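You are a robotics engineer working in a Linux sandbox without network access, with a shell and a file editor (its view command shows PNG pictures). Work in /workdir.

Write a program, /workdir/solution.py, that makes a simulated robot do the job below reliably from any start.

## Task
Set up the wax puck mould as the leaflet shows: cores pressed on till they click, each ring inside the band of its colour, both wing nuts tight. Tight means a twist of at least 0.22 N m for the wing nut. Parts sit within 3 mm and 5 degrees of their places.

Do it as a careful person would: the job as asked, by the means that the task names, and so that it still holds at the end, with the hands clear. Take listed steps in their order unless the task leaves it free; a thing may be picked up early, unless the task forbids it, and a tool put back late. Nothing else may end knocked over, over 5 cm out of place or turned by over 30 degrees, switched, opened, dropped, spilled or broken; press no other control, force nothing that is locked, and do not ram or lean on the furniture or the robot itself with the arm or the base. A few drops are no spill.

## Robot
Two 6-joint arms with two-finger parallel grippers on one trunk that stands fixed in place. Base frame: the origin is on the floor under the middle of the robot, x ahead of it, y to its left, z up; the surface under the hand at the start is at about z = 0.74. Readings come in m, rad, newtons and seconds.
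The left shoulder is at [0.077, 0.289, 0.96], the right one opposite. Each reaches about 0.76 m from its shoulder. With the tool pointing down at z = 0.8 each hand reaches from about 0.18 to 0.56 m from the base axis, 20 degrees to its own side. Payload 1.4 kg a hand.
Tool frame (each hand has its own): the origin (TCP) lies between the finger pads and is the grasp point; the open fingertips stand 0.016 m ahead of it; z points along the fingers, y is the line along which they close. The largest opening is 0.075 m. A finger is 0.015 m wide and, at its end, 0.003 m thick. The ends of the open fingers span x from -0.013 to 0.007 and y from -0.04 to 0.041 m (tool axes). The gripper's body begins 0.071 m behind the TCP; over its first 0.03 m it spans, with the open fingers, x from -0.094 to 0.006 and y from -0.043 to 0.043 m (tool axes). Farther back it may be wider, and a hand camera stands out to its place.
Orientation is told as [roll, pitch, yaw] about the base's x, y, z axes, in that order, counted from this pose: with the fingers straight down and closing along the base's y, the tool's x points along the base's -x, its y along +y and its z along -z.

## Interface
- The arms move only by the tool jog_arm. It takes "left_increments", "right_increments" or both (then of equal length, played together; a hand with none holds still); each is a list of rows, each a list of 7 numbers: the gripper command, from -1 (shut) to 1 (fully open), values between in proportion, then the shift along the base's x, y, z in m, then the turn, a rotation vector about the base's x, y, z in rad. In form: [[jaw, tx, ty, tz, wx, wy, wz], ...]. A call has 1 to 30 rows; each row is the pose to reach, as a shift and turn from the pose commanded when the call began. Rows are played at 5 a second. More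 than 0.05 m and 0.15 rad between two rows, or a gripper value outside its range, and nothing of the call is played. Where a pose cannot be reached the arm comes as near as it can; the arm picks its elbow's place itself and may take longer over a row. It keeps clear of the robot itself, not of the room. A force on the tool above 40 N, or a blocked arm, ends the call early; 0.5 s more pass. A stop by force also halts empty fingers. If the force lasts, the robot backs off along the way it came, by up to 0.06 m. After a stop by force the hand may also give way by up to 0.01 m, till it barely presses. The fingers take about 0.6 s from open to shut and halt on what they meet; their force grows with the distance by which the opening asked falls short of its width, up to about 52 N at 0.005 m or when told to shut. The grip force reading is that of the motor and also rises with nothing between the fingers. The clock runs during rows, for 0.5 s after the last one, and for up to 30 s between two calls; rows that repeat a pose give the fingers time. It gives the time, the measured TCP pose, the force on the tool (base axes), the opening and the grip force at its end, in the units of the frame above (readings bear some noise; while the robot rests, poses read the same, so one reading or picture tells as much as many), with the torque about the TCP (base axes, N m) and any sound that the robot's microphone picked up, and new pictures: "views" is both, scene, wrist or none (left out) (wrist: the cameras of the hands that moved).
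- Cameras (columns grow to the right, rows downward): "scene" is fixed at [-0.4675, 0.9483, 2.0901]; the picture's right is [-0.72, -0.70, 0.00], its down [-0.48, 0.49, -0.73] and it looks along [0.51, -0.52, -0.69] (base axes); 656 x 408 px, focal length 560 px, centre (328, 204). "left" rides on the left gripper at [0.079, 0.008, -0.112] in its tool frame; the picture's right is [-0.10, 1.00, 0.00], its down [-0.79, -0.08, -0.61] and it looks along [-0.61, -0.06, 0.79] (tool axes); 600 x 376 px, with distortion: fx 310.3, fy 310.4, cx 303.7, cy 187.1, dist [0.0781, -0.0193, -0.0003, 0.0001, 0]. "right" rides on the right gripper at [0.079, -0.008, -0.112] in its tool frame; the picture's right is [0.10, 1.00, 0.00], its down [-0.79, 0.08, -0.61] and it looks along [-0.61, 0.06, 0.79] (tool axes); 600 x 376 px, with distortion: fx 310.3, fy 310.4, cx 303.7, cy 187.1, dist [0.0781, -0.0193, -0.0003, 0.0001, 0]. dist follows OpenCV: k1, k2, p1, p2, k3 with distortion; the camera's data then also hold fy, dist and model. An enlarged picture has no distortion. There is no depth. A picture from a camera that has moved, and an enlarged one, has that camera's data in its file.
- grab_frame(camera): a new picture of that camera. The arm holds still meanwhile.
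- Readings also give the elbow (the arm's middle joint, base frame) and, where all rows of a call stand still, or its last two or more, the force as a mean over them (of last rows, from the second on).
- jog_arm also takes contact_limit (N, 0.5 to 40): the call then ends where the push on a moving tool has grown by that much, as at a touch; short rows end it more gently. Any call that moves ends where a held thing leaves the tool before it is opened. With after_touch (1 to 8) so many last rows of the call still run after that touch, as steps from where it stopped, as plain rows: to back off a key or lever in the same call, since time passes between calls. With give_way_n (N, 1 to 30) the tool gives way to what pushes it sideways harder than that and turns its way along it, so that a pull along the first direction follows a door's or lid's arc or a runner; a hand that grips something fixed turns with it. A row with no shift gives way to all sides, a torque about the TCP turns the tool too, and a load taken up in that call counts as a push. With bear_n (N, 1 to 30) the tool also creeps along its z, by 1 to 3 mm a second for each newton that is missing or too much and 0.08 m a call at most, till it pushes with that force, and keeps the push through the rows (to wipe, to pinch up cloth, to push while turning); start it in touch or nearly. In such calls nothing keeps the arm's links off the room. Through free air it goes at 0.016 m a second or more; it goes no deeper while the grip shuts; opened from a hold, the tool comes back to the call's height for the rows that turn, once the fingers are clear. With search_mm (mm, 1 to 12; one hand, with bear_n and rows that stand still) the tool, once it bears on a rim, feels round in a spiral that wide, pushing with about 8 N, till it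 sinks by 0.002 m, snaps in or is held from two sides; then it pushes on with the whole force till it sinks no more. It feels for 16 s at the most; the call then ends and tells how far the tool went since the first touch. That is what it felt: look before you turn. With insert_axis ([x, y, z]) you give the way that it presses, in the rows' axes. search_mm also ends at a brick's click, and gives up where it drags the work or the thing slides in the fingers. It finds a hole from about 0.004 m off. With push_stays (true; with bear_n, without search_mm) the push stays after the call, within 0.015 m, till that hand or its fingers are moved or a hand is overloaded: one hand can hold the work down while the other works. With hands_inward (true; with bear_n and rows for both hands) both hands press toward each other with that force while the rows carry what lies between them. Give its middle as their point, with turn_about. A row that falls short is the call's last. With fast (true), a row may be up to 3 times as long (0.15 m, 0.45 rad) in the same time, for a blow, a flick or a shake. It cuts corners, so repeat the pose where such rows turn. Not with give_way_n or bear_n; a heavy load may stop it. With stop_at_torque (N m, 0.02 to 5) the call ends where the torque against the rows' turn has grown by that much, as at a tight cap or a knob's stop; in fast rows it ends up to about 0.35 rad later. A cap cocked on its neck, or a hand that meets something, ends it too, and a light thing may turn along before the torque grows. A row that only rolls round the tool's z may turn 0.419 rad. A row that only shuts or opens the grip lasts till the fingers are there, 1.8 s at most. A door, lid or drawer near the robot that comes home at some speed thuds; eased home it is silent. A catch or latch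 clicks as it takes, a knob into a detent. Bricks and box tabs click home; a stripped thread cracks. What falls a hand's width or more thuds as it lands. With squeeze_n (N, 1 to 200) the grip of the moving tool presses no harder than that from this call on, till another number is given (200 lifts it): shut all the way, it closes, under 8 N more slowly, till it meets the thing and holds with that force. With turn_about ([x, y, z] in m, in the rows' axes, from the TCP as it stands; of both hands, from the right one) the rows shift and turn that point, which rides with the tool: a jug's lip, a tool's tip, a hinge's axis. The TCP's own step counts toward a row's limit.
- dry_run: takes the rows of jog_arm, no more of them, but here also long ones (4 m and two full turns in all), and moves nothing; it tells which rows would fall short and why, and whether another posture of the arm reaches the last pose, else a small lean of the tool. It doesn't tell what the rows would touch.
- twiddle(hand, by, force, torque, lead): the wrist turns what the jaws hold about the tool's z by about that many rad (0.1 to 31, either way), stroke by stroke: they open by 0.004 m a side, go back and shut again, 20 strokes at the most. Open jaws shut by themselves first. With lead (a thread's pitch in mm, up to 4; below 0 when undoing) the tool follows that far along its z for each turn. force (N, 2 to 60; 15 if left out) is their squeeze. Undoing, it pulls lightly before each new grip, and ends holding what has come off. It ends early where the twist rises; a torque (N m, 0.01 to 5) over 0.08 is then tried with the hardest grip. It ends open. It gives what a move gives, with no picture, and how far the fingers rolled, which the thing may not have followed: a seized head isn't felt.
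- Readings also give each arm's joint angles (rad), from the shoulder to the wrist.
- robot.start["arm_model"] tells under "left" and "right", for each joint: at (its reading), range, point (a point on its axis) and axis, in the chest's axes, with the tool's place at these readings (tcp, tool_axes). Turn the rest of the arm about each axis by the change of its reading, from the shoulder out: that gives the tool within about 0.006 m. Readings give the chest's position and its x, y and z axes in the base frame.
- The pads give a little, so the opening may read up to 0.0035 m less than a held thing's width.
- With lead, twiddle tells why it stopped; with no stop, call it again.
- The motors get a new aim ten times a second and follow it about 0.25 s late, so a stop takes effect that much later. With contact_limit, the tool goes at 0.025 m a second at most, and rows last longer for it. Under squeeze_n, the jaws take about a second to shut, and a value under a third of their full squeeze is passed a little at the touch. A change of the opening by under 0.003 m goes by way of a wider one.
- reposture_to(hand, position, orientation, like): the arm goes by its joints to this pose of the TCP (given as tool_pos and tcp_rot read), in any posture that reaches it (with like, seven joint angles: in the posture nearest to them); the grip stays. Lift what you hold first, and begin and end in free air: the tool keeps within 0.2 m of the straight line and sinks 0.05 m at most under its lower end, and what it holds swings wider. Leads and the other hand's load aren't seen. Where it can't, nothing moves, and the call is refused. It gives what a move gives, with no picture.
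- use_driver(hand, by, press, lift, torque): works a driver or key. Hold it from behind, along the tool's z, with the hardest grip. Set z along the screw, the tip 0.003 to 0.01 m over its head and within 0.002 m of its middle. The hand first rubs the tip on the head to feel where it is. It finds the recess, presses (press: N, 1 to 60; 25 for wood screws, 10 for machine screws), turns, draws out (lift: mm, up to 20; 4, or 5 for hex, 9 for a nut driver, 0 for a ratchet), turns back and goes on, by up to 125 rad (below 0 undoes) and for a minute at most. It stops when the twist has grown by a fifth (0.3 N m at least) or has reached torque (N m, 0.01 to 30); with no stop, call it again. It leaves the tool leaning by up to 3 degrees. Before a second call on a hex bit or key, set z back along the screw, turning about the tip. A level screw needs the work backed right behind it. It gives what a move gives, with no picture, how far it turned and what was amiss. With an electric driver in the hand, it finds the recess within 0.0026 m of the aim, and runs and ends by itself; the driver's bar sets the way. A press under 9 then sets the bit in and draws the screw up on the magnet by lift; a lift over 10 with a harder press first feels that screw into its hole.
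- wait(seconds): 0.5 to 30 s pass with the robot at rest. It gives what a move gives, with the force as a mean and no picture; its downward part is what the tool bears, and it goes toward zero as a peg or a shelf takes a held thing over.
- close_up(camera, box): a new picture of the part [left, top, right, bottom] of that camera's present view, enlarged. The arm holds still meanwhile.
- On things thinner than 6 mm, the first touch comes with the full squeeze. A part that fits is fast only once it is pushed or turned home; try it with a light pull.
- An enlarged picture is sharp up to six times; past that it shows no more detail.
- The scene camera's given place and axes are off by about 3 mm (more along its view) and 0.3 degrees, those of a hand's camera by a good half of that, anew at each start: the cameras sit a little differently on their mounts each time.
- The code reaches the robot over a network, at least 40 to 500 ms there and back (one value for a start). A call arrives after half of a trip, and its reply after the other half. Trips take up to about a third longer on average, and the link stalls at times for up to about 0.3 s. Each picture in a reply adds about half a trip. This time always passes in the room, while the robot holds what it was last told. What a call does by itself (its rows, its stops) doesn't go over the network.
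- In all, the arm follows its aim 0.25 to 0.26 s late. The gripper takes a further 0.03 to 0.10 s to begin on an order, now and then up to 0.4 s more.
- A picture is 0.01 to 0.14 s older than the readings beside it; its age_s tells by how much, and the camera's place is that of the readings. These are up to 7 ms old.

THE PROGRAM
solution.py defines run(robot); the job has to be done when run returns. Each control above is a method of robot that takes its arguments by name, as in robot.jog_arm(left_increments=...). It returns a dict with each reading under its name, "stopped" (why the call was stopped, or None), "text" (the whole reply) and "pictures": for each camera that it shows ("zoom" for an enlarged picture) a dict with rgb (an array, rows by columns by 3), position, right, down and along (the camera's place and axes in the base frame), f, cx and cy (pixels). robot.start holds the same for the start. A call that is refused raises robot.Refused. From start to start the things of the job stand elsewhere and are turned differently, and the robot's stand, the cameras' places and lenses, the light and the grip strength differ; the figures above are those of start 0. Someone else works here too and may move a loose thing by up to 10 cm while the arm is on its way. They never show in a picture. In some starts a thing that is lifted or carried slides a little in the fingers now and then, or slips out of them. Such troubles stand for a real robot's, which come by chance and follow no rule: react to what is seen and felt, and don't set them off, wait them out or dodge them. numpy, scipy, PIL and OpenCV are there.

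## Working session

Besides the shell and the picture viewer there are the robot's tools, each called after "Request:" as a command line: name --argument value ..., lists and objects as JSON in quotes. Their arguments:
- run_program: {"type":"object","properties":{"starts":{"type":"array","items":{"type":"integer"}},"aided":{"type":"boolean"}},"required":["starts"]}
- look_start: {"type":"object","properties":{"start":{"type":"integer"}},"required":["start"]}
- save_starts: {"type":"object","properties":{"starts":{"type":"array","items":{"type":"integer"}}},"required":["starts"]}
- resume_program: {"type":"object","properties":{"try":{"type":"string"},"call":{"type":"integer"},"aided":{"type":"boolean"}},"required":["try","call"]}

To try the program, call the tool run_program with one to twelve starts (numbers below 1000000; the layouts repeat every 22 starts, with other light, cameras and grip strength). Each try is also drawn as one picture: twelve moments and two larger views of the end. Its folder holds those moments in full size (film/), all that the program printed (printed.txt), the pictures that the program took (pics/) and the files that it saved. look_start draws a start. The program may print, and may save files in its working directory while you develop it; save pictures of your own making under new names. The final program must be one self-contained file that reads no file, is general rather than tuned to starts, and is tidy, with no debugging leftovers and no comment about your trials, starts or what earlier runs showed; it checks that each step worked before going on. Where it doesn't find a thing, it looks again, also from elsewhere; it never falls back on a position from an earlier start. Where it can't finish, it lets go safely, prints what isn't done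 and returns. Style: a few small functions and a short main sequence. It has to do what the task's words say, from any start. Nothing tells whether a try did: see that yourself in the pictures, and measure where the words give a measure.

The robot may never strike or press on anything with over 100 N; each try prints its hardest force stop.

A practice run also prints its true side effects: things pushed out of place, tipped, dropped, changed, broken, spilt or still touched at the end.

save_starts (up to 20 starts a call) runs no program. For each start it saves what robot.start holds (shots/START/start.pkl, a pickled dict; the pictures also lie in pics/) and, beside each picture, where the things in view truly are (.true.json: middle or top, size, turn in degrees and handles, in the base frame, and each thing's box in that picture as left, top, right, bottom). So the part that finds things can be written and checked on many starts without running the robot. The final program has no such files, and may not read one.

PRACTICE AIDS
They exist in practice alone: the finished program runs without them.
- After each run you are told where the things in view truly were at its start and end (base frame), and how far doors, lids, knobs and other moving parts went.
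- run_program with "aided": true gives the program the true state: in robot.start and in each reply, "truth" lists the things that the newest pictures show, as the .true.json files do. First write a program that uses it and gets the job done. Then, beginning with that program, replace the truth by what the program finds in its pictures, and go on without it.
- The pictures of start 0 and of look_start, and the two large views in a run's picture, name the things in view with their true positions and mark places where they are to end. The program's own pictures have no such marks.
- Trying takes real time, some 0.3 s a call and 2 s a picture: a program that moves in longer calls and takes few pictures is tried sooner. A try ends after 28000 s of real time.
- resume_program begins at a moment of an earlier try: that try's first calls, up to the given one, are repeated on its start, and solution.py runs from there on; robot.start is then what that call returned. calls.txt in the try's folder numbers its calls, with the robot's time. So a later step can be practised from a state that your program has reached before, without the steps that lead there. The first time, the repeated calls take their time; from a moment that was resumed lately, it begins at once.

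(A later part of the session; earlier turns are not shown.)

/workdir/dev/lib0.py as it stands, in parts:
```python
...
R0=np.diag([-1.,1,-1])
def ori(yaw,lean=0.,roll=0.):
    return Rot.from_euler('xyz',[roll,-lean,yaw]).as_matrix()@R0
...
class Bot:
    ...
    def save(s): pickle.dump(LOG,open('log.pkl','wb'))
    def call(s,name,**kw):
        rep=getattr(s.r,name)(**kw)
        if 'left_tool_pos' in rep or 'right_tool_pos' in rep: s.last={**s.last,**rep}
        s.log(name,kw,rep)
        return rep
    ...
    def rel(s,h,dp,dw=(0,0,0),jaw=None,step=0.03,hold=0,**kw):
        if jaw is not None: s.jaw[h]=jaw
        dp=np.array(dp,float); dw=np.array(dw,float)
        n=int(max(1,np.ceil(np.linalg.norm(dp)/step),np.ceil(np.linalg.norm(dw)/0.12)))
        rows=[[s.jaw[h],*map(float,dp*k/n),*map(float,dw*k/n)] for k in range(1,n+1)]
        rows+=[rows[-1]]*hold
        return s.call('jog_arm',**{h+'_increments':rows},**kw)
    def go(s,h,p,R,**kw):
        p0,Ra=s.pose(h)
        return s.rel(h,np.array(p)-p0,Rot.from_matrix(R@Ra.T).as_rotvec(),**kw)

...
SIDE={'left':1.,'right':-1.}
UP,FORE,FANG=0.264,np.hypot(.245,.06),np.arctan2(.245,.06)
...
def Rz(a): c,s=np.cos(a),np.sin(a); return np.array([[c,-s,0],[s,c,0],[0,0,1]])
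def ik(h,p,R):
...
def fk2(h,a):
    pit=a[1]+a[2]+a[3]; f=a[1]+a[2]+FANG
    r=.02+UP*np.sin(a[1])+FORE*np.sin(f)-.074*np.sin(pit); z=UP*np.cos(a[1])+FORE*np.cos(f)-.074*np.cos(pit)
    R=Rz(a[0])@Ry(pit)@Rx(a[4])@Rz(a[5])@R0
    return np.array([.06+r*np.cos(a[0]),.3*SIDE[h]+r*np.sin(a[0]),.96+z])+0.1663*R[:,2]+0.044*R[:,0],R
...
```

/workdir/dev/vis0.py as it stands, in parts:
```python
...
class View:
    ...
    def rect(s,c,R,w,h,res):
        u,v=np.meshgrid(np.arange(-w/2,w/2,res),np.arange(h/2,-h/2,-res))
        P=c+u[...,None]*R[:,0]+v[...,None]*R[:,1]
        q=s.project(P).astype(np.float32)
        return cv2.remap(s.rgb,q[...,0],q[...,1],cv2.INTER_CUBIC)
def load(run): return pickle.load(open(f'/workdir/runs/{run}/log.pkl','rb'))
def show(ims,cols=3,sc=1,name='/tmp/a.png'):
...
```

```bash
cd /workdir/dev; cat > cal4.py <<'EOF'
from cal1 import *
ALL=pickle.load(open('/tmp/cal.pkl','rb'))
np.set_printoptions(precision=2)
def lever(a):
    pit=a[1]+a[2]+a[3]; f=a[1]+a[2]+FANG
    w=-np.sin(pit)*(.074+.06*np.cos(a[4])); e=FORE*np.sin(f); s=UP*np.sin(a[1])
    return np.array([0,1.6*s+e+.5*w,e+.5*w,.5*w,-.03*np.sin(a[4])*np.cos(pit),0])
for run,V in ALL.items():
  for h in('right','left'):
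    W=[v for v in V if v.h==h]
    for name,mask in dict(tool=[1]*6+[0]*6+[0]*6+[1,1,1,0,0,1]+[0]*6,joints=[1]*12+[0]*6+[1,1,1,0,0,1]+[0]*6,sag=[1]*12+[0,1,1,1,1,0]+[1,1,1,0,0,1]+[0]*6,back=[1]*12+[0,1,1,1,1,0]+[1,1,1,0,0,1]+[1]*6).items():
      sig=np.array([.01]*3+[.05]*3+[.02]*6+[.05]*6+[.0004,.0004,.002,0,0,.006]+[.005]*6)*mask
      def res(u):
        x=u*sig; out=[]
        for i,v in enumerate(W):
            p,R=fk2(h,v.a+x[6:12]+x[12:18]*lever(v.a)+x[24:30]*np.sign(v.a-W[i-1].a)*(i>0))
            p=p+R@x[:3]; R=R@Rot.from_rotvec(x[3:6]).as_matrix()
            cp=p+R@v.mp; cR=R@v.mR
            Q=Rot.from_rotvec(x[21:24]).as_matrix()@v.Q
            # base pose as seen
            Rb=cR@v.R.T; pb=cp-Rb@v.p
            out.append(np.r_[(pb-v.bc-[0,0,.003]-x[18:21])/.0003,Rot.from_matrix(Rb@Q.T).as_rotvec()/.001])
        return np.r_[np.ravel(out),u]
      r=least_squares(res,np.zeros(30)); E=r.fun[:-30].reshape(-1,6)*[.3,.3,.3,.057,.057,.057]; x=r.x*sig
      print(run,h,name,'res',E.std(0))
      if name in('back',): print('   tool',x[:3]*1000,np.degrees(x[3:6]),'j',np.degrees(x[6:12]),'sag',np.degrees(x[13:17]),'base',x[18:21]*1000,np.degrees(x[23:24]),'bl',np.degrees(x[24:]))
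EOF
python3 cal4.py
```

```text
005_start21 right tool res [0.92 1.14 2.11 0.92 0.52 0.19]
005_start21 right joints res [0.47 0.63 0.71 0.05 0.04 0.14]
005_start21 right sag res [0.46 0.65 0.6  0.05 0.08 0.14]
005_start21 right back res [0.35 0.53 0.6  0.05 0.07 0.11]
   tool [ 3.16 -0.58 -4.16] [ 0.06 -0.06 -0.51] j [ 0.63 -1.41  0.42 -1.8  -0.22  0.09] sag [1.44 0.32 7.   6.11] base [4.05 2.35 3.6 ] [1.28] bl [-0.08 -0.01 -0.04 -0.04 -0.03 -0.02]
005_start21 left tool res [0.8  1.05 1.48 0.89 0.32 0.15]
005_start21 left joints res [0.56 0.66 1.06 0.08 0.06 0.11]
005_start21 left sag res [0.57 0.7  0.96 0.08 0.09 0.11]
005_start21 left back res [0.44 0.59 0.97 0.07 0.09 0.09]
   tool [-0.1   1.05 -1.11] [ 0.02 -0.25 -0.86] j [-0.5  -1.65 -0.23 -1.46  0.6   0.13] sag [1.69 3.14 5.92 2.85] base [ 3.89 -3.22  6.62] [-0.64] bl [-0.09 -0.02 -0.02 -0.02 -0.04 -0.04]
005_start3 right tool res [1.17 1.84 2.25 0.8  0.51 0.19]
005_start3 right joints res [0.49 0.67 0.38 0.05 0.07 0.11]
005_start3 right sag res [0.42 0.67 0.37 0.05 0.05 0.11]
005_start3 right back res [0.34 0.39 0.37 0.05 0.05 0.07]
   tool [ 0.46  1.43 -4.14] [-0.06  0.11  0.25] j [-1.02 -0.14  0.03  0.52  1.56 -0.06] sag [0.13 1.67 5.26 2.64] base [-1.26 -0.5  -0.11] [-0.73] bl [-0.1   0.   -0.   -0.02 -0.03 -0.03]
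005_start3 left tool res [1.59 1.68 2.43 1.12 1.26 0.27]
005_start3 left joints res [0.68 0.96 0.98 0.09 0.04 0.1 ]
005_start3 left sag res [0.74 1.02 0.67 0.1  0.1  0.1 ]
005_start3 left back res [0.62 0.81 0.64 0.1  0.09 0.06]
   tool [ 1.08  0.28 -5.17] [-0.12 -0.14 -2.61] j [-0.77 -2.95  1.33 -2.83 -0.12  0.41] sag [ 2.59 -1.14  3.59  7.36] base [ 5.56 -5.21  9.49] [-1.62] bl [-0.1  -0.04 -0.04 -0.03 -0.02 -0.01]
```

```bash
cd /workdir/dev; cat > cal5.py <<'EOF'
from cal1 import *
ALL=pickle.load(open('/tmp/cal.pkl','rb'))
np.set_printoptions(precision=2)
AX=np.array([[0,0,1],[0,1,0],[0,1,0],[0,1,0],[1,0,0],[0,0,1.]])
LINK=np.array([[.06,.3,.919],[.02,0,.041],[0,0,.264],[.245,0,.06],[0,0,-.074],[0,0,-.035],[-.044,0,-.1313]])
def levers(a):
    pit=a[:,1]+a[:,2]+a[:,3]; f=a[:,1]+a[:,2]+FANG
    w=-np.sin(pit)*(.074+.06*np.cos(a[:,4])); e=FORE*np.sin(f); s=UP*np.sin(a[:,1])
    return np.c_[0*s,1.6*s+e+.5*w,e+.5*w,.5*w,-.03*np.sin(a[:,4])*np.cos(pit),0*s]
def chain(h,A,dp,dw):
    n=len(A); p=np.zeros((n,3)); R=np.tile(np.eye(3),(n,1,1)); L=LINK*[1,SIDE[h],1]+dp
    D=Rot.from_rotvec(dw).as_matrix()
    for j in range(7):
        p=p+R@L[j]; R=R@D[j]
        if j<6: R=R@Rot.from_rotvec(A[:,j:j+1]*AX[j]).as_matrix()
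    return p,R@R0
def sigs(**k):
    dp=np.zeros((7,3));dw=np.zeros((7,3))
    dp[:]=k.get('dp',0); dw[:]=k.get('dw',0); dp[6]=.003; dw[6]=.005; dw[6,2]=.05
    if 'bp' in k: dp[0]=k['bp']
    if 'bw' in k: dw[0]=k['bw']
    if 'len' in k: dp[2,2]=dp[3,0]=k['len']
    return np.r_[dp.ravel(),dw.ravel(),[.04]*6,np.array([0,1,1,1,1,0])*k.get('sag',0),[.0004,.0004,.001,0,0,.006],[k.get('bl',0)]*6,[k.get('gain',0)]*6,[k.get('ecc',0)]*12]
if __name__=='__main__':
 for run,V in ALL.items():
  for h in('right','left'):
    W=[v for v in V if v.h==h]; A=np.array([v.a for v in W]); S=np.sign(np.diff(A,axis=0,prepend=A[:1])); LV=levers(A)
    vR=np.array([v.R for v in W]); vp=np.array([v.p for v in W]); v=W[0]
    for name,k in dict(base=dict(sag=.1,bl=.003,bp=.01,bw=.02),len=dict(sag=.1,bl=.003,len=.01),gain=dict(sag=.1,bl=.003,gain=.03),ecc=dict(sag=.1,bl=.003,ecc=.03),geo=dict(sag=.1,bl=.003,dp=.003,dw=.01),all=dict(sag=.1,bl=.003,dp=.003,dw=.01,ecc=.02)).items():
      sig=sigs(**k); I=np.nonzero(sig)[0]
      def res(u):
        x=sig*0; x[I]=u*sig[I]
        p,R=chain(h,A+x[42:48]+x[48:54]*LV+x[60:66]*S+x[66:72]*A+x[72:78]*np.sin(A)+x[78:84]*np.cos(A),x[:21].reshape(7,3),x[21:42].reshape(7,3))
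        cp=p+R@v.mp; Rb=R@v.mR@vR.transpose(0,2,1); pb=cp-(Rb@vp[...,None])[...,0]
        Q=Rot.from_rotvec(x[57:60]).as_matrix()@v.Q
        return np.r_[np.c_[(pb-v.bc-[0,0,.003]-x[54:57])/.0002,Rot.from_matrix(Rb@Q.T).as_rotvec()/.0005].ravel(),u]
      r=least_squares(res,np.zeros(len(I))); E=r.fun[:-len(I)].reshape(-1,6)*[.2,.2,.2,.029,.029,.029]; x=sig*0; x[I]=r.x*sig[I]
      print(run,h,name,'res',E.std(0),round(r.cost))
      if name=='gain': print('    j',np.degrees(x[42:48]),'sag',np.degrees(x[49:53]),'gain',x[66:72]*100,'bl',np.degrees(x[60:66]))
      if name=='geo': print('    dp',x[:21]*1000,'\n    dw',np.degrees(x[21:42]))
EOF
python3 cal5.py
```

```text
005_start21 right base res [0.21 0.38 0.13 0.02 0.02 0.05] 149
005_start21 right len res [0.35 0.44 0.59 0.06 0.03 0.11] 596
005_start21 right gain res [0.3  0.5  0.59 0.05 0.04 0.11] 658
    j [ 0.44 -1.3  -0.21 -2.23 -0.25  0.32] sag [1.91 2.72 9.51 1.23] gain [ 0.66 -0.99 -0.92 -0.82 -0.15  0.02] bl [-0.1  -0.01  0.    0.02 -0.03 -0.03]
005_start21 right ecc res [0.29 0.49 0.6  0.06 0.04 0.1 ] 625
005_start21 right geo res [0.2  0.37 0.13 0.02 0.02 0.05] 148
    dp [-6.96  0.39  0.18 -0.34 -0.12  0.3   0.17 -0.12 -1.1  -0.19 -0.12 -0.64  0.25 -0.12 -0.12  0.25  0.08  1.83 -2.98 -0.28  1.83] 
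    dw [-0.17 -0.96  0.   -0.09  0.01  0.   -0.02 -0.02 -0.01 -0.   -0.11  0.04  0.02 -0.1  -0.07  0.02 -0.    0.01 -0.07 -0.06  0.04]
005_start21 right all res [0.19 0.36 0.12 0.02 0.02 0.05] 131
005_start21 left base res [0.28 0.25 0.12 0.03 0.02 0.04] 110
005_start21 left len res [0.48 0.41 1.03 0.07 0.05 0.09] 914
005_start21 left gain res [0.37 0.55 1.02 0.07 0.06 0.08] 984
    j [-0.18 -0.58 -0.76 -1.82  0.65  0.12] sag [-0.58  5.02  2.97  2.42] gain [ 0.88  0.84 -0.32 -0.5   0.14  0.12] bl [-0.11 -0.02 -0.01 -0.   -0.05 -0.05]
005_start21 left ecc res [0.4  0.5  1.01 0.07 0.05 0.07] 929
005_start21 left geo res [0.26 0.25 0.11 0.03 0.02 0.04] 107
    dp [-6.22  5.24 -0.24  1.23 -0.07 -0.1   0.35 -0.07 -0.53 -0.27 -0.07 -0.64 -0.26 -0.07  0.86 -0.26 -0.47 -0.38  0.13  0.52 -0.38] 
    dw [ 0.06 -1.27 -0.02 -0.03  0.05 -0.02 -0.07 -0.01  0.07  0.01 -0.1   0.1  -0.   -0.11 -0.05  0.01 -0.05  0.03 -0.07 -0.19  1.07]
005_start21 left all res [0.26 0.24 0.1  0.02 0.02 0.03] 89
005_start3 right base res [0.25 0.32 0.16 0.03 0.04 0.05] 168
005_start3 right len res [0.31 0.4  0.38 0.04 0.05 0.07] 336
005_start3 right gain res [0.28 0.4  0.39 0.04 0.04 0.07] 307
    j [-1.13 -1.68 -0.56  0.73  1.54 -0.43] sag [4.47 3.83 2.98 0.81] gain [ 0.42 -2.    0.4  -0.14 -0.25  0.07] bl [-0.11  0.    0.    0.   -0.03 -0.04]
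005_start3 right ecc res [0.27 0.36 0.38 0.04 0.04 0.06] 282
005_start3 right geo res [0.23 0.31 0.15 0.03 0.03 0.04] 154
    dp [ 4.25 -2.75  1.11  0.34  0.32  1.04 -0.33  0.33 -0.02  0.79  0.33  0.22 -0.22  0.33 -1.6  -0.22 -1.29  1.37 -0.72  1.22  1.37] 
    dw [-0.48 -0.73 -0.04  0.26 -0.04 -0.04 -0.02  0.02  0.03  0.05  0.02  0.05  0.11  0.01  0.24  0.13  0.03 -0.04  0.07  0.04 -0.11]
005_start3 right all res [0.21 0.28 0.15 0.02 0.03 0.04] 117
005_start3 left base res [0.3  0.35 0.23 0.03 0.03 0.04] 174
005_start3 left len res [0.56 0.4  0.73 0.05 0.04 0.06] 628
005_start3 left gain res [0.46 0.51 0.68 0.06 0.06 0.06] 936
    j [-0.84 -0.32  0.27 -3.3  -0.08  0.96] sag [-1.91  0.07  2.16  1.51] gain [-0.12  1.   -1.09 -1.18 -0.64 -0.02] bl [-0.09 -0.02 -0.01 -0.01 -0.   -0.01]
005_start3 left ecc res [0.44 0.48 0.69 0.07 0.06 0.06] 920
005_start3 left geo res [0.3  0.32 0.22 0.03 0.03 0.04] 170
    dp [-11.74   4.87  -0.55  -0.69  -0.21  -0.33   0.58  -0.21  -0.8   -0.86  -0.21  -0.94  -0.13  -0.21   1.61  -0.12   1.33   1.36  -0.38   0.28   1.36] 
    dw [ 0.23 -1.17 -0.01 -0.31  0.04 -0.01 -0.03 -0.06  0.03 -0.03 -0.18  0.06 -0.03 -0.18 -0.19 -0.06  0.03  0.09  0.17 -0.07  2.34]
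005_start3 left all res [0.28 0.28 0.19 0.02 0.02 0.04] 134
```

```bash
cd /workdir/dev; cat > e3.py <<'EOF'
def run(robot):
    b=Bot(robot)
    rng=np.random.default_rng(1)
    h='right'
    b.go(h,[.45,-.1,.88],ori(0.4,.2),hold=3)
    for s in(.004,.001):
      for ax in range(3):
        for sg in(1,-1):
            for i in range(4 if s>.002 else 10):
                b.rel(h,np.eye(3)[ax]*s*sg)
    r=b.call('wait',seconds=3)
    r=b.call('wait',seconds=10)
    b.save()
EOF
cat lib0.py e3.py > ../solution.py
cat > lag.py <<'EOF'
from cal1 import *
def track(run,h):
    L=load(run); d=L[0][2]; m=d['arm_model'][h]
    pose=lambda d:(np.array(d[h+'_tool_pos']),Rot.from_euler('xyz',d[h+'_tcp_rot']).as_matrix()@R0)
    p,R=pose(d); out=[]
    for n,k,d in L[1:]:
        if h+'_increments' in k:
            r=k[h+'_increments'][-1]; p=p+r[1:4]; R=Rot.from_rotvec(r[4:]).as_matrix()@R
        elif n!='wait': continue
        out.append((ik(h,p,R)[0],ik(h,*pose(d))[0],p,pose(d)[0],np.array(d[h+'_wrist_force'])))
    return [np.array(x) for x in zip(*out)]
if __name__=='__main__':
  np.set_printoptions(precision=1)
  for run in('005_start21','005_start3'):
   for h in('right','left'):
    C,A,*_=track(run,h); S=np.sign(np.diff(A,axis=0)); E=(C-A)[1:]*1000
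    print(run,h,' '.join('[%.1f±%.1f %.1f±%.1f]'%(E[S[:,j]>0,j].mean(),E[S[:,j]>0,j].std(),E[S[:,j]<0,j].mean(),E[S[:,j]<0,j].std()) for j in range(6)))
EOF
python3 lag.py
```

```text
005_start21 right [1.2±1.9 -0.6±2.1] [4.5±5.8 -3.5±3.8] [1.0±5.7 -2.9±7.6] [1.0±5.2 -0.9±5.0] [2.5±2.5 -2.1±2.8] [3.1±2.6 -1.3±3.6]
005_start21 left [2.4±1.8 -1.9±1.3] [5.4±4.6 -2.4±7.5] [0.3±5.2 -4.7±8.3] [2.1±4.3 1.4±4.3] [3.1±2.6 -4.7±2.8] [2.3±2.7 -2.8±2.2]
005_start3 right [1.2±1.1 -1.9±1.6] [6.4±2.9 -2.6±3.3] [0.2±3.7 -6.2±5.3] [3.2±3.6 -0.5±4.0] [2.8±2.4 -1.8±2.1] [1.9±1.5 -3.6±3.0]
005_start3 left [2.4±1.5 -1.7±1.1] [6.0±3.4 -2.5±4.4] [0.7±5.2 -2.2±6.8] [-0.7±5.7 -1.4±4.9] [3.7±2.4 -3.4±2.2] [1.4±2.3 -3.8±1.3]
```

Request:
run_program --starts '[21]'

```text
start 21: the program ran to its end; ended at 93 s after 87 calls; force stops 0; side effects: none; picture: runs/006_start21/film.png
truly, at the start (base frame, m): mould base middle [0.458, -0.043, 0.773], turned -90.0 degrees; stamp disc middle [0.334, 0.361, 0.762], turned -67.0 degrees; mould ring middle [0.622, 0.09, 0.755], turned 97.0 degrees; stamp disc middle [0.36, 0.3, 0.762], turned -67.0 degrees; mould ring middle [0.644, 0.243, 0.755], turned 49.0 degrees; stamp disc middle [0.386, 0.239, 0.762], turned -67.0 degrees; mould ring middle [0.545, 0.261, 0.755], turned 28.0 degrees; stamp disc middle [0.412, 0.179, 0.762], turned -67.0 degrees; mould ring middle [0.531, 0.162, 0.755], turned -17.0 degrees; clamp plate middle [0.632, -0.297, 0.756], turned -86.0 degrees; thick washer middle [0.278, -0.258, 0.742], turned -147.0 degrees; thick washer middle [0.66, -0.095, 0.742], turned -41.0 degrees; mould core middle [0.402, -0.479, 0.76], turned 59.0 degrees; mould core middle [0.581, 0.018, 0.76], turned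 -170.0 degrees; mould core middle [0.587, -0.118, 0.76], turned -109.0 degrees; mould core middle [0.489, -0.481, 0.76], turned -177.0 degrees
truly, at the end (base frame, m): mould base middle [0.458, -0.043, 0.773], turned -90.0 degrees; stamp disc middle [0.334, 0.361, 0.762], turned -67.0 degrees; mould ring middle [0.622, 0.09, 0.755], turned 97.0 degrees; stamp disc middle [0.36, 0.3, 0.762], turned -67.0 degrees; stamp disc middle [0.386, 0.239, 0.762], turned -67.0 degrees; mould ring middle [0.545, 0.261, 0.755], turned 28.0 degrees; stamp disc middle [0.412, 0.179, 0.762], turned -67.0 degrees; mould ring middle [0.531, 0.162, 0.755], turned -17.0 degrees; clamp plate middle [0.632, -0.297, 0.756], turned -86.0 degrees; thick washer middle [0.278, -0.258, 0.742], turned -147.0 degrees; thick washer middle [0.66, -0.095, 0.742], turned -41.0 degrees; mould core middle [0.402, -0.479, 0.76], turned 59.0 degrees; mould core middle [0.581, 0.018, 0.76], turned -170.0 degrees; mould core middle [0.587, -0.118, 0.76], turned -109.0 degrees; mould core middle [0.489, -0.481, 0.76], turned -177.0 degrees; wing nut middle [0.298, -0.116, 0.75], turned 15.0 degrees
```

```bash
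cd /workdir/dev; python3 - <<'EOF'
from lag import *
C,A,P,M,F=track('006_start21','right')
np.set_printoptions(precision=1)
X=np.c_[(P-P[0])*1000,(M-M[0])*1000,(C-A)*1000,F]
for i,x in enumerate(X):
    if i<25 or i%2==0 or i>82: print(i,' '.join('%5.1f'%v+(' |' if j in(2,5,11) else '') for j,v in enumerate(x)))
EOF
```

```text
0   0.0   0.0   0.0 |   0.0   0.0   0.0 |  -6.6  -3.3   7.2  -9.2   3.1   7.5 |   0.5   0.3  -0.1
1   4.0   0.0   0.0 |   5.6  -0.8   0.4 |  -3.8  -3.5   9.2  -6.9   4.1   5.7 |   1.2   1.7   0.2
2   8.0   0.0   0.0 |   9.5  -0.3   0.3 |  -4.9  -2.1   6.4  -3.5   4.4   6.7 |  -1.7  -0.7   0.4
3  12.0   0.0   0.0 |  13.1  -0.5   0.6 |  -4.9   1.2   2.0  -1.5   4.5   6.7 |  -1.0  -0.7   0.2
4  16.0   0.0   0.0 |  17.4  -0.8   0.8 |  -4.7   0.5   3.9  -2.8   6.4   6.5 |  -1.1  -0.2  -0.3
5  12.0   0.0   0.0 |  14.0  -1.7  -3.2 |  -2.3 -11.3   8.1  -3.2   5.1   2.3 |   0.3  -0.1   0.1
6   8.0   0.0   0.0 |  10.0  -3.0  -3.6 |   0.3 -11.1   6.0  -3.2   4.2  -1.2 |   0.6   0.6  -0.2
7   4.0   0.0   0.0 |   5.9  -2.9  -2.2 |   0.1  -9.9   9.5  -7.9   4.4   0.1 |   0.6  -0.3  -0.4
8   0.0   0.0   0.0 |   2.1  -3.0  -2.7 |   0.5 -12.8  12.3  -9.8   4.0  -1.3 |   1.1   0.3   1.0
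9   0.0   4.0   0.0 |   0.6   0.8  -2.3 |   0.1  -4.2  -0.6  -3.5   2.2  -0.9 |  -1.8   0.1   0.9
10   0.0   8.0   0.0 |   1.0   5.2   0.1 |   0.5   4.9  -6.2   2.3  -0.0  -0.5 |  -0.6  -0.3   0.5
11   0.0  12.0   0.0 |   1.6  10.4   1.5 |  -0.5   1.2   5.5  -5.6  -1.8   0.4 |  -0.2  -0.1  -0.2
12   0.0  16.0   0.0 |   1.1  14.4   1.0 |  -1.0   2.8   0.8  -2.5  -1.7   1.0 |  -0.2   0.2  -0.3
13   0.0  12.0   0.0 |   1.1  11.0  -0.9 |  -2.0  -3.9   4.6  -3.5  -1.9   2.0 |   0.6   0.7  -0.1
14   0.0   8.0   0.0 |   0.3   7.1  -3.0 |  -3.5 -10.1   6.6  -6.6   0.2   5.6 |   0.1   0.4   0.2
15   0.0   4.0   0.0 |   1.2   2.7  -2.5 |  -2.6 -12.4  12.5 -10.3   2.1   4.6 |   1.1   0.4   0.4
16   0.0   0.0   0.0 |   0.9  -1.9  -3.0 |  -2.4 -10.5   7.3  -7.1   4.1   4.5 |   1.0   0.4  -0.3
17   0.0   0.0   4.0 |   0.5  -2.1  -0.3 |  -2.4 -11.5   3.7  -4.5   4.0   4.5 |  -1.1  -0.4   0.0
18   0.0   0.0   8.0 |   0.7  -2.2   3.7 |  -2.1  -9.9   0.9  -1.4   4.0   4.1 |  -1.3   0.4   0.3
19   0.0   0.0  12.0 |   1.2  -1.9   7.7 |  -2.1 -12.2   4.9  -3.0   4.1   4.2 |  -0.2  -0.1  -0.8
20   0.0   0.0  16.0 |   0.8  -2.4  10.7 |  -1.6 -10.1  -2.8   2.5   4.0   3.6 |  -0.4  -0.2   0.0
21   0.0   0.0  12.0 |   1.1  -2.4  10.0 |  -1.0  -5.2   2.3  -3.4   3.1   3.0 |   1.6   0.4  -0.1
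22   0.0   0.0   8.0 |   0.9  -2.2   6.7 |  -1.7  -4.4   3.8  -5.6   2.9   1.7 |   1.0  -0.3   0.1
23   0.0   0.0   4.0 |   1.8  -2.3   4.5 |  -1.0  -1.3   5.9  -5.9   4.5   3.0 |   1.3   0.9   0.8
24   0.0   0.0   0.0 |   2.0  -1.7   1.7 |  -2.1   1.8   5.4  -4.5   4.6   2.1 |  -0.8  -0.2   0.9
26   2.0   0.0   0.0 |   2.5  -2.0   1.3 |  -3.0   5.7  -2.7  -2.4   5.0   4.9 |  -0.3  -0.8  -1.2
28   4.0   0.0   0.0 |   4.5  -1.2   0.7 |  -4.6   5.9  -5.5   2.2   5.5   6.4 |  -0.9   0.4   0.1
30   6.0   0.0   0.0 |   7.0  -1.3   0.0 |  -3.9   3.7  -4.7   3.6   5.4   5.7 |  -1.9  -0.2  -1.1
32   8.0   0.0   0.0 |   9.1  -1.7   0.9 |  -2.9   2.6   0.8  -2.8   5.0   4.8 |  -1.9  -0.4  -0.2
34  10.0   0.0   0.0 |  11.2  -2.0   1.3 |  -2.2   3.1   1.6  -4.0   4.9   4.1 |  -2.5  -1.2   0.3
36   8.0   0.0   0.0 |   9.2  -2.6  -1.0 |  -1.3  -3.8   4.0  -5.6   5.3   3.3 |   0.2   0.5  -0.1
38   6.0   0.0   0.0 |   7.7  -2.5  -2.0 |  -0.9  -9.8  10.2  -8.7   4.6   1.0 |  -0.3   1.5   0.8
40   4.0   0.0   0.0 |   4.9  -3.3  -3.0 |  -0.1  -7.9   2.9  -5.4   4.3   0.2 |   0.8   0.8   0.2
42   2.0   0.0   0.0 |   3.5  -3.6  -3.1 |   1.1  -9.7   5.4  -6.1   4.1  -0.9 |   1.3   0.0  -0.8
44   0.0   0.0   0.0 |   1.5  -4.0  -2.4 |   2.3  -6.2   2.4  -4.5   3.4  -0.1 |   3.1   1.2   0.2
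46   0.0   2.0   0.0 |   0.5  -1.7  -2.5 |   0.9  -2.9  -3.4  -1.8   2.0  -1.8 |   1.7   1.0   0.1
48   0.0   4.0   0.0 |   1.7   0.8  -0.4 |   1.3   0.4  -0.7  -0.9   1.5  -2.3 |  -0.7   0.4  -0.1
50   0.0   6.0   0.0 |   1.8   2.5   0.5 |   2.0   3.4  -2.0  -0.5   1.5  -2.9 |   0.2  -0.4  -0.1
52   0.0   8.0   0.0 |   1.2   4.5   0.9 |   1.3   5.9  -4.7  -0.3   1.6  -2.3 |  -0.7  -0.4  -0.1
54   0.0  10.0   0.0 |   2.0   6.8   0.4 |   2.4   2.1  -0.4  -0.7  -0.2  -1.3 |   0.4  -0.1  -0.5
56   0.0   8.0   0.0 |   1.9   6.0   0.6 |  -0.1   0.2   3.7  -2.9   0.3   1.1 |  -0.2   0.2   0.2
58   0.0   6.0   0.0 |   1.2   4.7  -1.0 |  -2.4  -4.0   4.3  -3.5   1.6   4.4 |   0.8   0.3   0.7
60   0.0   4.0   0.0 |   1.5   3.0  -1.4 |  -3.0  -8.2   9.7  -6.8   2.6   5.0 |  -0.8   0.5  -0.1
62   0.0   2.0   0.0 |   1.1   0.2  -2.6 |  -1.8  -9.0   6.3  -5.5   2.1   3.8 |   0.9   0.1  -0.7
64   0.0   0.0   0.0 |   1.6  -1.5  -2.1 |  -2.3  -9.1   8.4  -5.6   3.4   4.3 |   1.0   0.1  -0.5
66   0.0   0.0   2.0 |   1.4  -1.7  -2.0 |  -2.0 -11.4   4.6  -1.5   3.2   4.1 |   0.2   0.7   0.6
68   0.0   0.0   4.0 |   1.3  -2.4   0.2 |  -0.7  -9.4   2.1  -0.9   2.9   2.8 |   1.7   1.6  -0.8
70   0.0   0.0   6.0 |   0.8  -2.3   3.1 |  -1.4  -7.0   1.7  -3.0   3.1   3.5 |  -0.4  -0.6  -0.3
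72   0.0   0.0   8.0 |   0.9  -2.0   4.6 |  -2.0  -8.2   1.8  -1.8   2.8   2.1 |  -0.7  -1.0  -0.4
74   0.0   0.0  10.0 |  -0.3  -1.5   6.3 |  -4.2  -6.8  -1.7  -1.7   2.9   3.3 |   0.2  -0.4  -0.1
76   0.0   0.0   8.0 |   1.0  -2.0   6.3 |  -1.9  -5.5   3.9  -4.7   2.9   2.0 |   0.4  -0.5   0.1
78   0.0   0.0   6.0 |   0.5  -1.7   4.2 |  -3.1  -4.2   1.5  -3.5   3.2   3.1 |   1.7  -0.4  -0.1
80   0.0   0.0   4.0 |   1.2  -2.0   4.0 |  -1.8  -4.1   8.5  -9.6   3.0   1.8 |  -0.5   0.0  -1.0
82   0.0   0.0   2.0 |   0.7  -1.9   2.1 |  -2.5  -2.3   5.9  -8.8   3.1   2.5 |   0.7   0.5   0.9
83   0.0   0.0   1.0 |   0.6  -1.7   1.1 |  -3.0  -0.2   2.4  -5.5   3.6   4.0 |   0.9  -0.1   0.4
84   0.0   0.0   0.0 |   0.9  -1.7  -0.4 |  -2.8   0.4  -0.7  -1.0   3.7   3.7 |   1.0   0.7   0.1
85   0.0   0.0   0.0 |   0.9  -1.8  -0.4 |  -2.6   0.6  -1.0  -0.9   3.6   3.5 |  -0.7   0.0   0.1
86   0.0   0.0   0.0 |   0.7  -1.8  -0.5 |  -2.7  -0.8   1.0  -3.4   3.5   3.7 |   0.2  -0.1   0.6
```

```bash
cd /workdir/dev; cat > e4.py <<'EOF'
def run(robot):
    b=Bot(robot)
    h='right'
    def pr(r): print(r['stopped'],r[h+'_tool_pos'],r[h+'_wrist_force'],r[h+'_finger_gap'],r[h+'_grip_force'],[ (t['centre'],t['yaw']) for t in r.get('truth',[]) if t['name']=='mould base'])
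    R=ori(0.4,.3)
    b.go(h,[.545,-.1,.88],R,hold=3)
    b.go(h,[.545,-.1,.84],R,hold=3,jaw=0.)
    pr(b.go(h,[.545,-.1,.785],R,hold=3,views='wrist',step=.01))
    pr(b.rel(h,[0,0,0],jaw=-1,hold=2,squeeze_n=20,views='wrist'))
    for i in range(7):
        r=b.rel(h,[-.003,-.011,0],step=.003,contact_limit=20,views='wrist' if i%2==0 else 'none');pr(r)
        if r['stopped']: print(r['text']); break
    pr(b.rel(h,[0,0,0],jaw=0,hold=2))
    pr(b.rel(h,[0,0,.1],views='both'))
    b.save()
EOF
cat lib0.py e4.py > ../solution.py
```

```text
(no output)
```

Request:
run_program --starts '[5]' --aided true

```text
start 5: the program ran to its end; ended at 24 s after 13 calls; force stops 0; side effects: none; picture: runs/007_start5/film.png
truly, at the start (base frame, m): mould base middle [0.545, 0.0, 0.773], turned -90.0 degrees; stamp disc middle [0.508, 0.398, 0.762], turned -80.0 degrees; mould ring middle [0.675, 0.292, 0.755], turned 28.0 degrees; stamp disc middle [0.52, 0.333, 0.762], turned -80.0 degrees; mould ring middle [0.694, 0.028, 0.755], turned 116.0 degrees; stamp disc middle [0.532, 0.268, 0.762], turned -80.0 degrees; mould ring middle [0.389, -0.025, 0.755], turned 59.0 degrees; stamp disc middle [0.544, 0.203, 0.762], turned -80.0 degrees; mould ring middle [0.372, 0.207, 0.755], turned 135.0 degrees; clamp plate middle [0.682, -0.293, 0.756], turned -92.0 degrees; thick washer middle [0.307, -0.035, 0.742], turned -172.0 degrees; thick washer middle [0.244, -0.169, 0.742], turned 151.0 degrees; mould core middle [0.517, -0.413, 0.76], turned 31.0 degrees; mould core middle [0.334, -0.248, 0.76], turned -14.0 degrees; mould core middle [0.564, -0.436, 0.76], turned 93.0 degrees; mould core middle [0.495, -0.29, 0.76], turned -48.0 degrees
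truly, at the end (base frame, m): mould base middle [0.545, 0.0, 0.773], turned -90.0 degrees; stamp disc middle [0.508, 0.398, 0.762], turned -80.0 degrees; mould ring middle [0.675, 0.292, 0.755], turned 28.0 degrees; stamp disc middle [0.52, 0.333, 0.762], turned -80.0 degrees; mould ring middle [0.694, 0.028, 0.755], turned 116.0 degrees; stamp disc middle [0.532, 0.268, 0.762], turned -80.0 degrees; mould ring middle [0.389, -0.025, 0.755], turned 59.0 degrees; stamp disc middle [0.544, 0.203, 0.762], turned -80.0 degrees; mould ring middle [0.372, 0.207, 0.755], turned 135.0 degrees; clamp plate middle [0.682, -0.293, 0.756], turned -92.0 degrees; thick washer middle [0.307, -0.035, 0.742], turned -172.0 degrees; thick washer middle [0.244, -0.169, 0.742], turned 151.0 degrees; mould core middle [0.517, -0.413, 0.76], turned 31.0 degrees; mould core middle [0.334, -0.248, 0.76], turned -14.0 degrees; mould core middle [0.564, -0.436, 0.76], turned 93.0 degrees; wing nut middle [0.687, -0.071, 0.75], turned -143.0 degrees
None [0.5457, -0.1, 0.7855] [-1.2, -0.6, 0.1] 0.038 0.1 [([0.545, 0.0, 0.773], -90.0)]
None [0.5433, -0.0964, 0.7848] [0.5, 0.7, 0.7] 0.0158 16.5 [([0.545, 0.0, 0.773], -90.0)]
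None [0.5437, -0.0975, 0.7849] [0.8, 3.5, 0.3] 0.0158 16.4 [([0.545, 0.0, 0.773], -90.0)]
None [0.5439, -0.0988, 0.7854] [2.4, 5.4, 0.9] 0.0159 17.2 [([0.545, 0.0, 0.773], -90.0)]
None [0.543, -0.1001, 0.7853] [1.8, 7.3, 0.0] 0.0164 17.9 [([0.545, 0.0, 0.773], -90.0)]
None [0.5424, -0.1015, 0.7857] [2.2, 8.6, -0.8] 0.0165 19.5 [([0.545, 0.0, 0.773], -90.0)]
None [0.5417, -0.1032, 0.7858] [4.9, 10.8, -0.7] 0.0169 21.2 [([0.545, 0.0, 0.773], -90.0)]
None [0.5409, -0.1045, 0.7854] [3.8, 12.2, 0.9] 0.0169 22.2 [([0.545, 0.0, 0.773], -90.0)]
None [0.5407, -0.106, 0.7859] [4.5, 14.9, 0.2] 0.0174 23.9 [([0.545, 0.0, 0.773], -90.0)]
None [0.526, -0.1762, 0.7808] [1.6, 0.6, -0.3] 0.0372 0.1 [([0.545, 0.0, 0.773], -90.0)]
None [0.5239, -0.1778, 0.8813] [-3.4, -1.3, -0.1] 0.0372 0.0 [([0.545, 0.0, 0.773], -90.0)]
```

```bash
cd /workdir/dev; cat > e4.py <<'EOF'
def run(robot):
    b=Bot(robot)
    h='right'; b.jaw[h]=-1
    def pr(r): print(r['stopped'],r[h+'_tool_pos'],r[h+'_tcp_rot'],r[h+'_wrist_force'],r[h+'_finger_gap'],r[h+'_grip_force'],[ (t['centre'],t['yaw']) for t in r.get('truth',[]) if t['name']=='mould base'])
    pr(b.rel(h,[0,0,0],jaw=0,hold=2))
    pr(b.rel(h,[0,0,.06],hold=2))
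    pr(b.rel(h,[.03,.012,0],jaw=-1,hold=2))
    pr(b.rel(h,[0,0,-.06],hold=2,step=.01,views='wrist'))
    n=0
    for i in range(10):
        r=b.rel(h,[-.018,-.007,0],step=.004,views='wrist' if i%3==0 else 'none');pr(r);n+=1
        if r['stopped'] or np.linalg.norm(r[h+'_wrist_force'])>28: break
    pr(b.rel(h,[.018*n,.007*n,0]))
    pr(b.rel(h,[0,0,.1],views='both'))
    b.save()
EOF
cat lib0.py e4.py > ../solution.py
```

```text
(no output)
```

Request:
resume_program --try "007_start5" --call 4 --aided true

```text
start 5: the program ran to its end; ended at 38 s after 16 calls; force stops 0; side effects: none; picture: runs/008_start5/film.png
truly, at the start (base frame, m): mould base middle [0.545, 0.0, 0.773], turned -90.0 degrees; stamp disc middle [0.508, 0.398, 0.762], turned -80.0 degrees; mould ring middle [0.675, 0.292, 0.755], turned 28.0 degrees; stamp disc middle [0.52, 0.333, 0.762], turned -80.0 degrees; mould ring middle [0.694, 0.028, 0.755], turned 116.0 degrees; stamp disc middle [0.532, 0.268, 0.762], turned -80.0 degrees; mould ring middle [0.389, -0.025, 0.755], turned 59.0 degrees; stamp disc middle [0.544, 0.203, 0.762], turned -80.0 degrees; mould ring middle [0.372, 0.207, 0.755], turned 135.0 degrees; clamp plate middle [0.682, -0.293, 0.756], turned -92.0 degrees; thick washer middle [0.307, -0.035, 0.742], turned -172.0 degrees; thick washer middle [0.244, -0.169, 0.742], turned 151.0 degrees; mould core middle [0.517, -0.413, 0.76], turned 31.0 degrees; mould core middle [0.334, -0.248, 0.76], turned -14.0 degrees; mould core middle [0.564, -0.436, 0.76], turned 93.0 degrees; mould core middle [0.495, -0.29, 0.76], turned -48.0 degrees
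truly, at the end (base frame, m): mould base middle [0.544, -0.001, 0.773], turned -90.0 degrees; stamp disc middle [0.508, 0.398, 0.762], turned -80.0 degrees; mould ring middle [0.675, 0.292, 0.755], turned 28.0 degrees; stamp disc middle [0.52, 0.333, 0.762], turned -80.0 degrees; mould ring middle [0.694, 0.028, 0.755], turned 116.0 degrees; stamp disc middle [0.532, 0.268, 0.762], turned -80.0 degrees; mould ring middle [0.389, -0.025, 0.755], turned 59.0 degrees; stamp disc middle [0.544, 0.203, 0.762], turned -80.0 degrees; mould ring middle [0.372, 0.207, 0.755], turned 135.0 degrees; clamp plate middle [0.682, -0.293, 0.756], turned -92.0 degrees; thick washer middle [0.307, -0.035, 0.742], turned -172.0 degrees; thick washer middle [0.244, -0.169, 0.742], turned 151.0 degrees; mould core middle [0.517, -0.413, 0.76], turned 31.0 degrees; mould core middle [0.564, -0.436, 0.76], turned 93.0 degrees; mould core middle [0.495, -0.29, 0.76], turned -48.0 degrees; wing nut middle [0.687, -0.071, 0.75], turned -143.0 degrees
None [0.5451, -0.0975, 0.7865] [0.003, -0.3, 0.405] [1.6, 0.4, -0.1] 0.038 0.1 [([0.545, 0.0, 0.773], -90.0)]
None [0.5434, -0.0989, 0.8406] [0.0, -0.29, 0.405] [0.3, 0.0, -0.8] 0.038 0.0 [([0.545, 0.0, 0.773], -90.0)]
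None [0.5678, -0.0893, 0.8422] [-0.002, -0.304, 0.403] [-2.0, -1.0, 1.0] 0.0002 12.3 [([0.545, 0.0, 0.773], -90.0)]
None [0.5683, -0.0903, 0.7813] [-0.004, -0.295, 0.403] [1.4, 0.5, 0.5] 0.0002 12.9 [([0.545, 0.0, 0.773], -90.0)]
None [0.5643, -0.0911, 0.7865] [-0.005, -0.359, 0.404] [3.0, 1.8, -0.9] 0.0002 12.8 [([0.545, 0.0, 0.773], -90.0)]
None [0.5615, -0.0919, 0.7934] [-0.005, -0.426, 0.403] [6.2, 2.6, 0.1] 0.0002 12.0 [([0.545, 0.0, 0.773], -90.0)]
None [0.557, -0.0928, 0.8029] [-0.005, -0.487, 0.405] [6.8, 2.9, 0.3] 0.0002 12.2 [([0.545, 0.0, 0.773], -90.0)]
None [0.5545, -0.0941, 0.8061] [-0.007, -0.552, 0.403] [9.8, 4.7, -1.3] 0.0002 12.2 [([0.544, 0.0, 0.773], -90.0)]
None [0.4831, -0.1263, 0.7825] [-0.016, -0.314, 0.405] [0.0, -0.6, -0.2] 0.0002 12.5 [([0.543, -0.001, 0.773], -91.0)]
None [0.4607, -0.1342, 0.7813] [-0.012, -0.293, 0.405] [1.7, -0.3, -0.3] 0.0002 12.2 [([0.543, -0.001, 0.773], -91.0)]
None [0.4435, -0.1404, 0.7813] [-0.012, -0.295, 0.405] [0.7, 1.6, 0.4] 0.0002 13.5 [([0.543, -0.001, 0.773], -91.0)]
None [0.424, -0.148, 0.7824] [-0.012, -0.295, 0.405] [0.5, -0.2, -0.9] 0.0002 13.0 [([0.543, -0.001, 0.773], -91.0)]
None [0.4071, -0.1544, 0.7831] [-0.01, -0.297, 0.405] [0.3, -0.1, 0.2] 0.0002 12.4 [([0.543, -0.001, 0.773], -91.0)]
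None [0.3877, -0.1617, 0.782] [-0.01, -0.295, 0.405] [0.7, 0.1, -0.5] 0.0002 12.6 [([0.543, -0.001, 0.773], -91.0)]
None [0.5141, -0.1105, 0.794] [0.0, -0.072, 0.399] [-12.3, -5.2, 5.3] 0.0002 12.5 [([0.543, -0.001, 0.773], -91.0)]
None [0.5562, -0.0942, 0.8393] [-0.004, -0.25, 0.401] [-0.6, -0.3, 0.3] 0.0002 12.4 [([0.544, -0.001, 0.773], -90.0)]
```

```bash
cd /workdir/dev; cat > stiff.py <<'EOF'
from lag import *
def jac(h,a):
    p,R=fk2(h,a); J=[]
    for j in range(6):
        p2,R2=fk2(h,a+1e-5*np.eye(6)[j]); J.append(np.r_[p2-p,Rot.from_matrix(R2@R.T).as_rotvec()]/1e-5)
    return np.array(J).T
if __name__=='__main__':
  h='right'
  L=load('007_start5'); L2=L[:5]+load('008_start5')[1:]
  np.set_printoptions(precision=2)
  for LL in(L,L2):
    pose=lambda d:(np.array(d[h+'_tool_pos']),Rot.from_euler('xyz',d[h+'_tcp_rot']).as_matrix()@R0)
    p,R=pose(LL[0][2])
    for n,k,d in LL[1:]:
        r=k[h+'_increments'][-1]; p=p+r[1:4]; R=Rot.from_rotvec(r[4:]).as_matrix()@R
        a=ik(h,*pose(d))[0]; e=ik(h,p,R)[0]-a; tau=-jac(h,a).T@np.r_[d[h+'_wrist_force'],d[h+'_torque']]
        if abs(e).max()>.08: print(e,tau,(tau/e).round(0))
EOF
python3 stiff.py
cat > e5.py <<'EOF'
def run(robot):
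    b=Bot(robot)
    b.go('right',[.25,-.5,.96],ori(-.5))
    h='left'
    S=robot.start['pictures']['scene']
    def shot():
        p,R=b.pose(h); X=p-R[:,2]*.07-S['position']; z=X@S['along']; u=S['cx']+S['f']*(X@S['right'])/z; v=S['cy']+S['f']*(X@S['down'])/z; w=.11*S['f']/z
        b.call('close_up',camera='scene',box=[int(u-1.6*w),int(v-w),int(u+1.6*w),int(v+w)])
    p=np.array([.4,.25,.88]); d=S['position']-p-[0,0,.06]; d/=np.linalg.norm(d)
    x=np.cross(d,[0,0,-1]); x/=np.linalg.norm(x); R=np.c_[x,d,np.cross(x,d)]
    b.go(h,p,R,hold=3); shot()
    b.go(h,p,R@Rz(np.pi/2),hold=3,views='wrist'); shot()
    for j in(0.3,-0.4,-1):
        b.rel(h,[0,0,0],jaw=j,hold=3,views='wrist'); shot()
    b.go(h,[.3,.25,.9],ori(0))
    for y in (.25,.05):
      for z in(.76,.80,.84,.88):
        p=b.pose(h)[0]
        r=b.call('dry_run',left_increments=[[1,0,y-p[1],z-p[2],0,0,0]]+[[1,x-p[0],y-p[1],z-p[2],0,0,0] for x in np.arange(.29,.2,-.01)]); print(y,z,r['text'][:420])
    print(r.keys())
    b.save()
EOF
cat lib0.py e5.py > ../solution.py
```

```text
[-0.06 -0.02  0.02  0.1  -0.09  0.02] [-4.23  1.1   2.56  1.94 -1.01  0.2 ] [ 73. -53. 111.  20.  11.  10.]
[-0.07 -0.02  0.01  0.13 -0.11  0.02] [-5.13  1.84  2.9   1.92 -1.38  0.27] [ 74. -89. 210.  15.  13.  12.]
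[-0.08 -0.02  0.02  0.15 -0.13  0.02] [-6.33  1.75  3.23  2.22 -1.69  0.28] [ 80. -71. 199.  14.  13.  13.]
[-0.    0.06 -0.13  0.07 -0.    0.  ] [ 0.05  0.3  -0.13 -0.48  0.02 -0.04] [ -34.    5.    1.   -7.   -9. -122.]
[ 0.    0.08 -0.18  0.09 -0.   -0.  ] [ 0.04  0.55  0.55  0.39 -0.    0.  ] [1196.    7.   -3.    4.    7.   -0.]
[-0.    0.04 -0.08  0.1   0.   -0.  ] [-0.28  0.08  0.7   0.74 -0.05  0.01] [ 379.    2.   -8.    7. -807.   -6.]
[-0.    0.04 -0.06  0.15 -0.   -0.  ] [-0.    1.1   2.04  1.53  0.04 -0.01] [   9.   31.  -37.   10. -202.   52.]
[-0.    0.04 -0.04  0.18 -0.   -0.  ] [-0.    1.26  2.4   1.68 -0.03  0.04] [  2.  33. -67.   9.  24. -33.]
[-0.    0.03 -0.02  0.25  0.   -0.  ] [-0.29  0.96  3.12  2.31 -0.08  0.04] [1733.   35. -134.    9.  -73. -450.]
[-0.    0.12 -0.21 -0.14 -0.    0.01] [ 0.06  0.66 -1.89 -3.01 -0.04  0.03] [-19.   5.   9.  21.  25.   6.]
[-0.   -0.02 -0.12  0.09  0.    0.  ] [ 0.04  0.06 -0.07 -0.18  0.    0.01] [-18.  -3.   1.  -2.   3.   3.]
```

Request:
run_program --starts '[7]' --aided true

```text
start 7: the program ran to its end; ended at 17 s after 20 calls; force stops 0; side effects: none; picture: runs/009_start7/film.png
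truly, at the start (base frame, m): mould base middle [0.38, -0.09, 0.773], turned -175.0 degrees; stamp disc middle [0.485, 0.306, 0.762], turned -98.0 degrees; mould ring middle [0.625, 0.171, 0.755], turned -155.0 degrees; stamp disc middle [0.476, 0.241, 0.762], turned -98.0 degrees; mould ring middle [0.584, 0.053, 0.755], turned -135.0 degrees; stamp disc middle [0.467, 0.176, 0.762], turned -98.0 degrees; mould ring middle [0.26, 0.15, 0.755], turned -171.0 degrees; stamp disc middle [0.459, 0.11, 0.762], turned -98.0 degrees; mould ring middle [0.364, 0.118, 0.755], turned -37.0 degrees; clamp plate middle [0.562, -0.324, 0.756], turned -161.0 degrees; thick washer middle [0.579, -0.126, 0.742], turned -110.0 degrees; thick washer middle [0.324, -0.266, 0.742], turned -85.0 degrees; mould core middle [0.534, -0.019, 0.76], turned 39.0 degrees; mould core middle [0.553, -0.063, 0.76], turned 0.0 degrees; mould core middle [0.639, -0.14, 0.76], turned 34.0 degrees; mould core middle [0.382, -0.297, 0.76], turned -78.0 degrees
truly, at the end (base frame, m): mould base middle [0.38, -0.09, 0.773], turned -175.0 degrees; stamp disc middle [0.485, 0.306, 0.762], turned -98.0 degrees; mould ring middle [0.625, 0.171, 0.755], turned -155.0 degrees; stamp disc middle [0.476, 0.241, 0.762], turned -98.0 degrees; mould ring middle [0.584, 0.053, 0.755], turned -135.0 degrees; stamp disc middle [0.467, 0.176, 0.762], turned -98.0 degrees; mould ring middle [0.26, 0.15, 0.755], turned -171.0 degrees; stamp disc middle [0.459, 0.11, 0.762], turned -98.0 degrees; mould ring middle [0.364, 0.118, 0.755], turned -37.0 degrees; clamp plate middle [0.562, -0.324, 0.756], turned -161.0 degrees; thick washer middle [0.579, -0.126, 0.742], turned -110.0 degrees; thick washer middle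 [0.324, -0.266, 0.742], turned -85.0 degrees; mould core middle [0.534, -0.019, 0.76], turned 39.0 degrees; mould core middle [0.553, -0.063, 0.76], turned 0.0 degrees; mould core middle [0.639, -0.14, 0.76], turned 34.0 degrees; mould core middle [0.382, -0.297, 0.76], turned -78.0 degrees
0.25 0.76 every row is in reach
0.25 0.8 every row is in reach
0.25 0.84 left hand would fall short: row 10 (row 10: the arm would meet the robot's body; short by 0.009 m and 0.0 rad; no clear posture reaches the last pose from here; it does with the tool turned by [-0.192, 0.192, 0.0] rad about the base axes)
0.25 0.88 every row is in reach
0.05 0.76 every row is in reach
0.05 0.8 every row is in reach
0.05 0.84 every row is in reach
0.05 0.88 every row is in reach
dict_keys(['stopped', 'text', 'every row is in reach', 'truth', 'pictures'])
```

```bash
cd /workdir/dev; python3 - <<'EOF'
from cal1 import *
L=load('009_start7'); h='left'; ims=[]
for n,k,d in L[1:]:
    if h+'_tool_pos' in d: p=np.array(d[h+'_tool_pos']);R=Rot.from_euler('xyz',d[h+'_tcp_rot']).as_matrix()@R0; g=d['left_finger_gap']
    for c,pic in d.get('pics',{}).items():
        v=View(pic)
        if c=='zoom':
            Q=np.c_[R[:,0],-R[:,2],R[:,1]] if not ims else np.c_[R[:,1],-R[:,2],R[:,0]]
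            im=v.rect(p-R[:,2]*.07,Q,.3,.19,.0005); im=(255*(im/255.)**.6).astype(np.uint8)
            for x in range(-14,15,2):
                for z in range(-2,17,2): cv2.circle(im,(300+x*20,330-z*20),1 if x or z else 3,(255,255,0),-1)
        else: im=v.rgb; print(g)
        ims.append(im)
show([ims[i] for i in(0,2,8,3,5,7)],3)
EOF
```

```text
0.075
0.0487
0.023
0.0001
```

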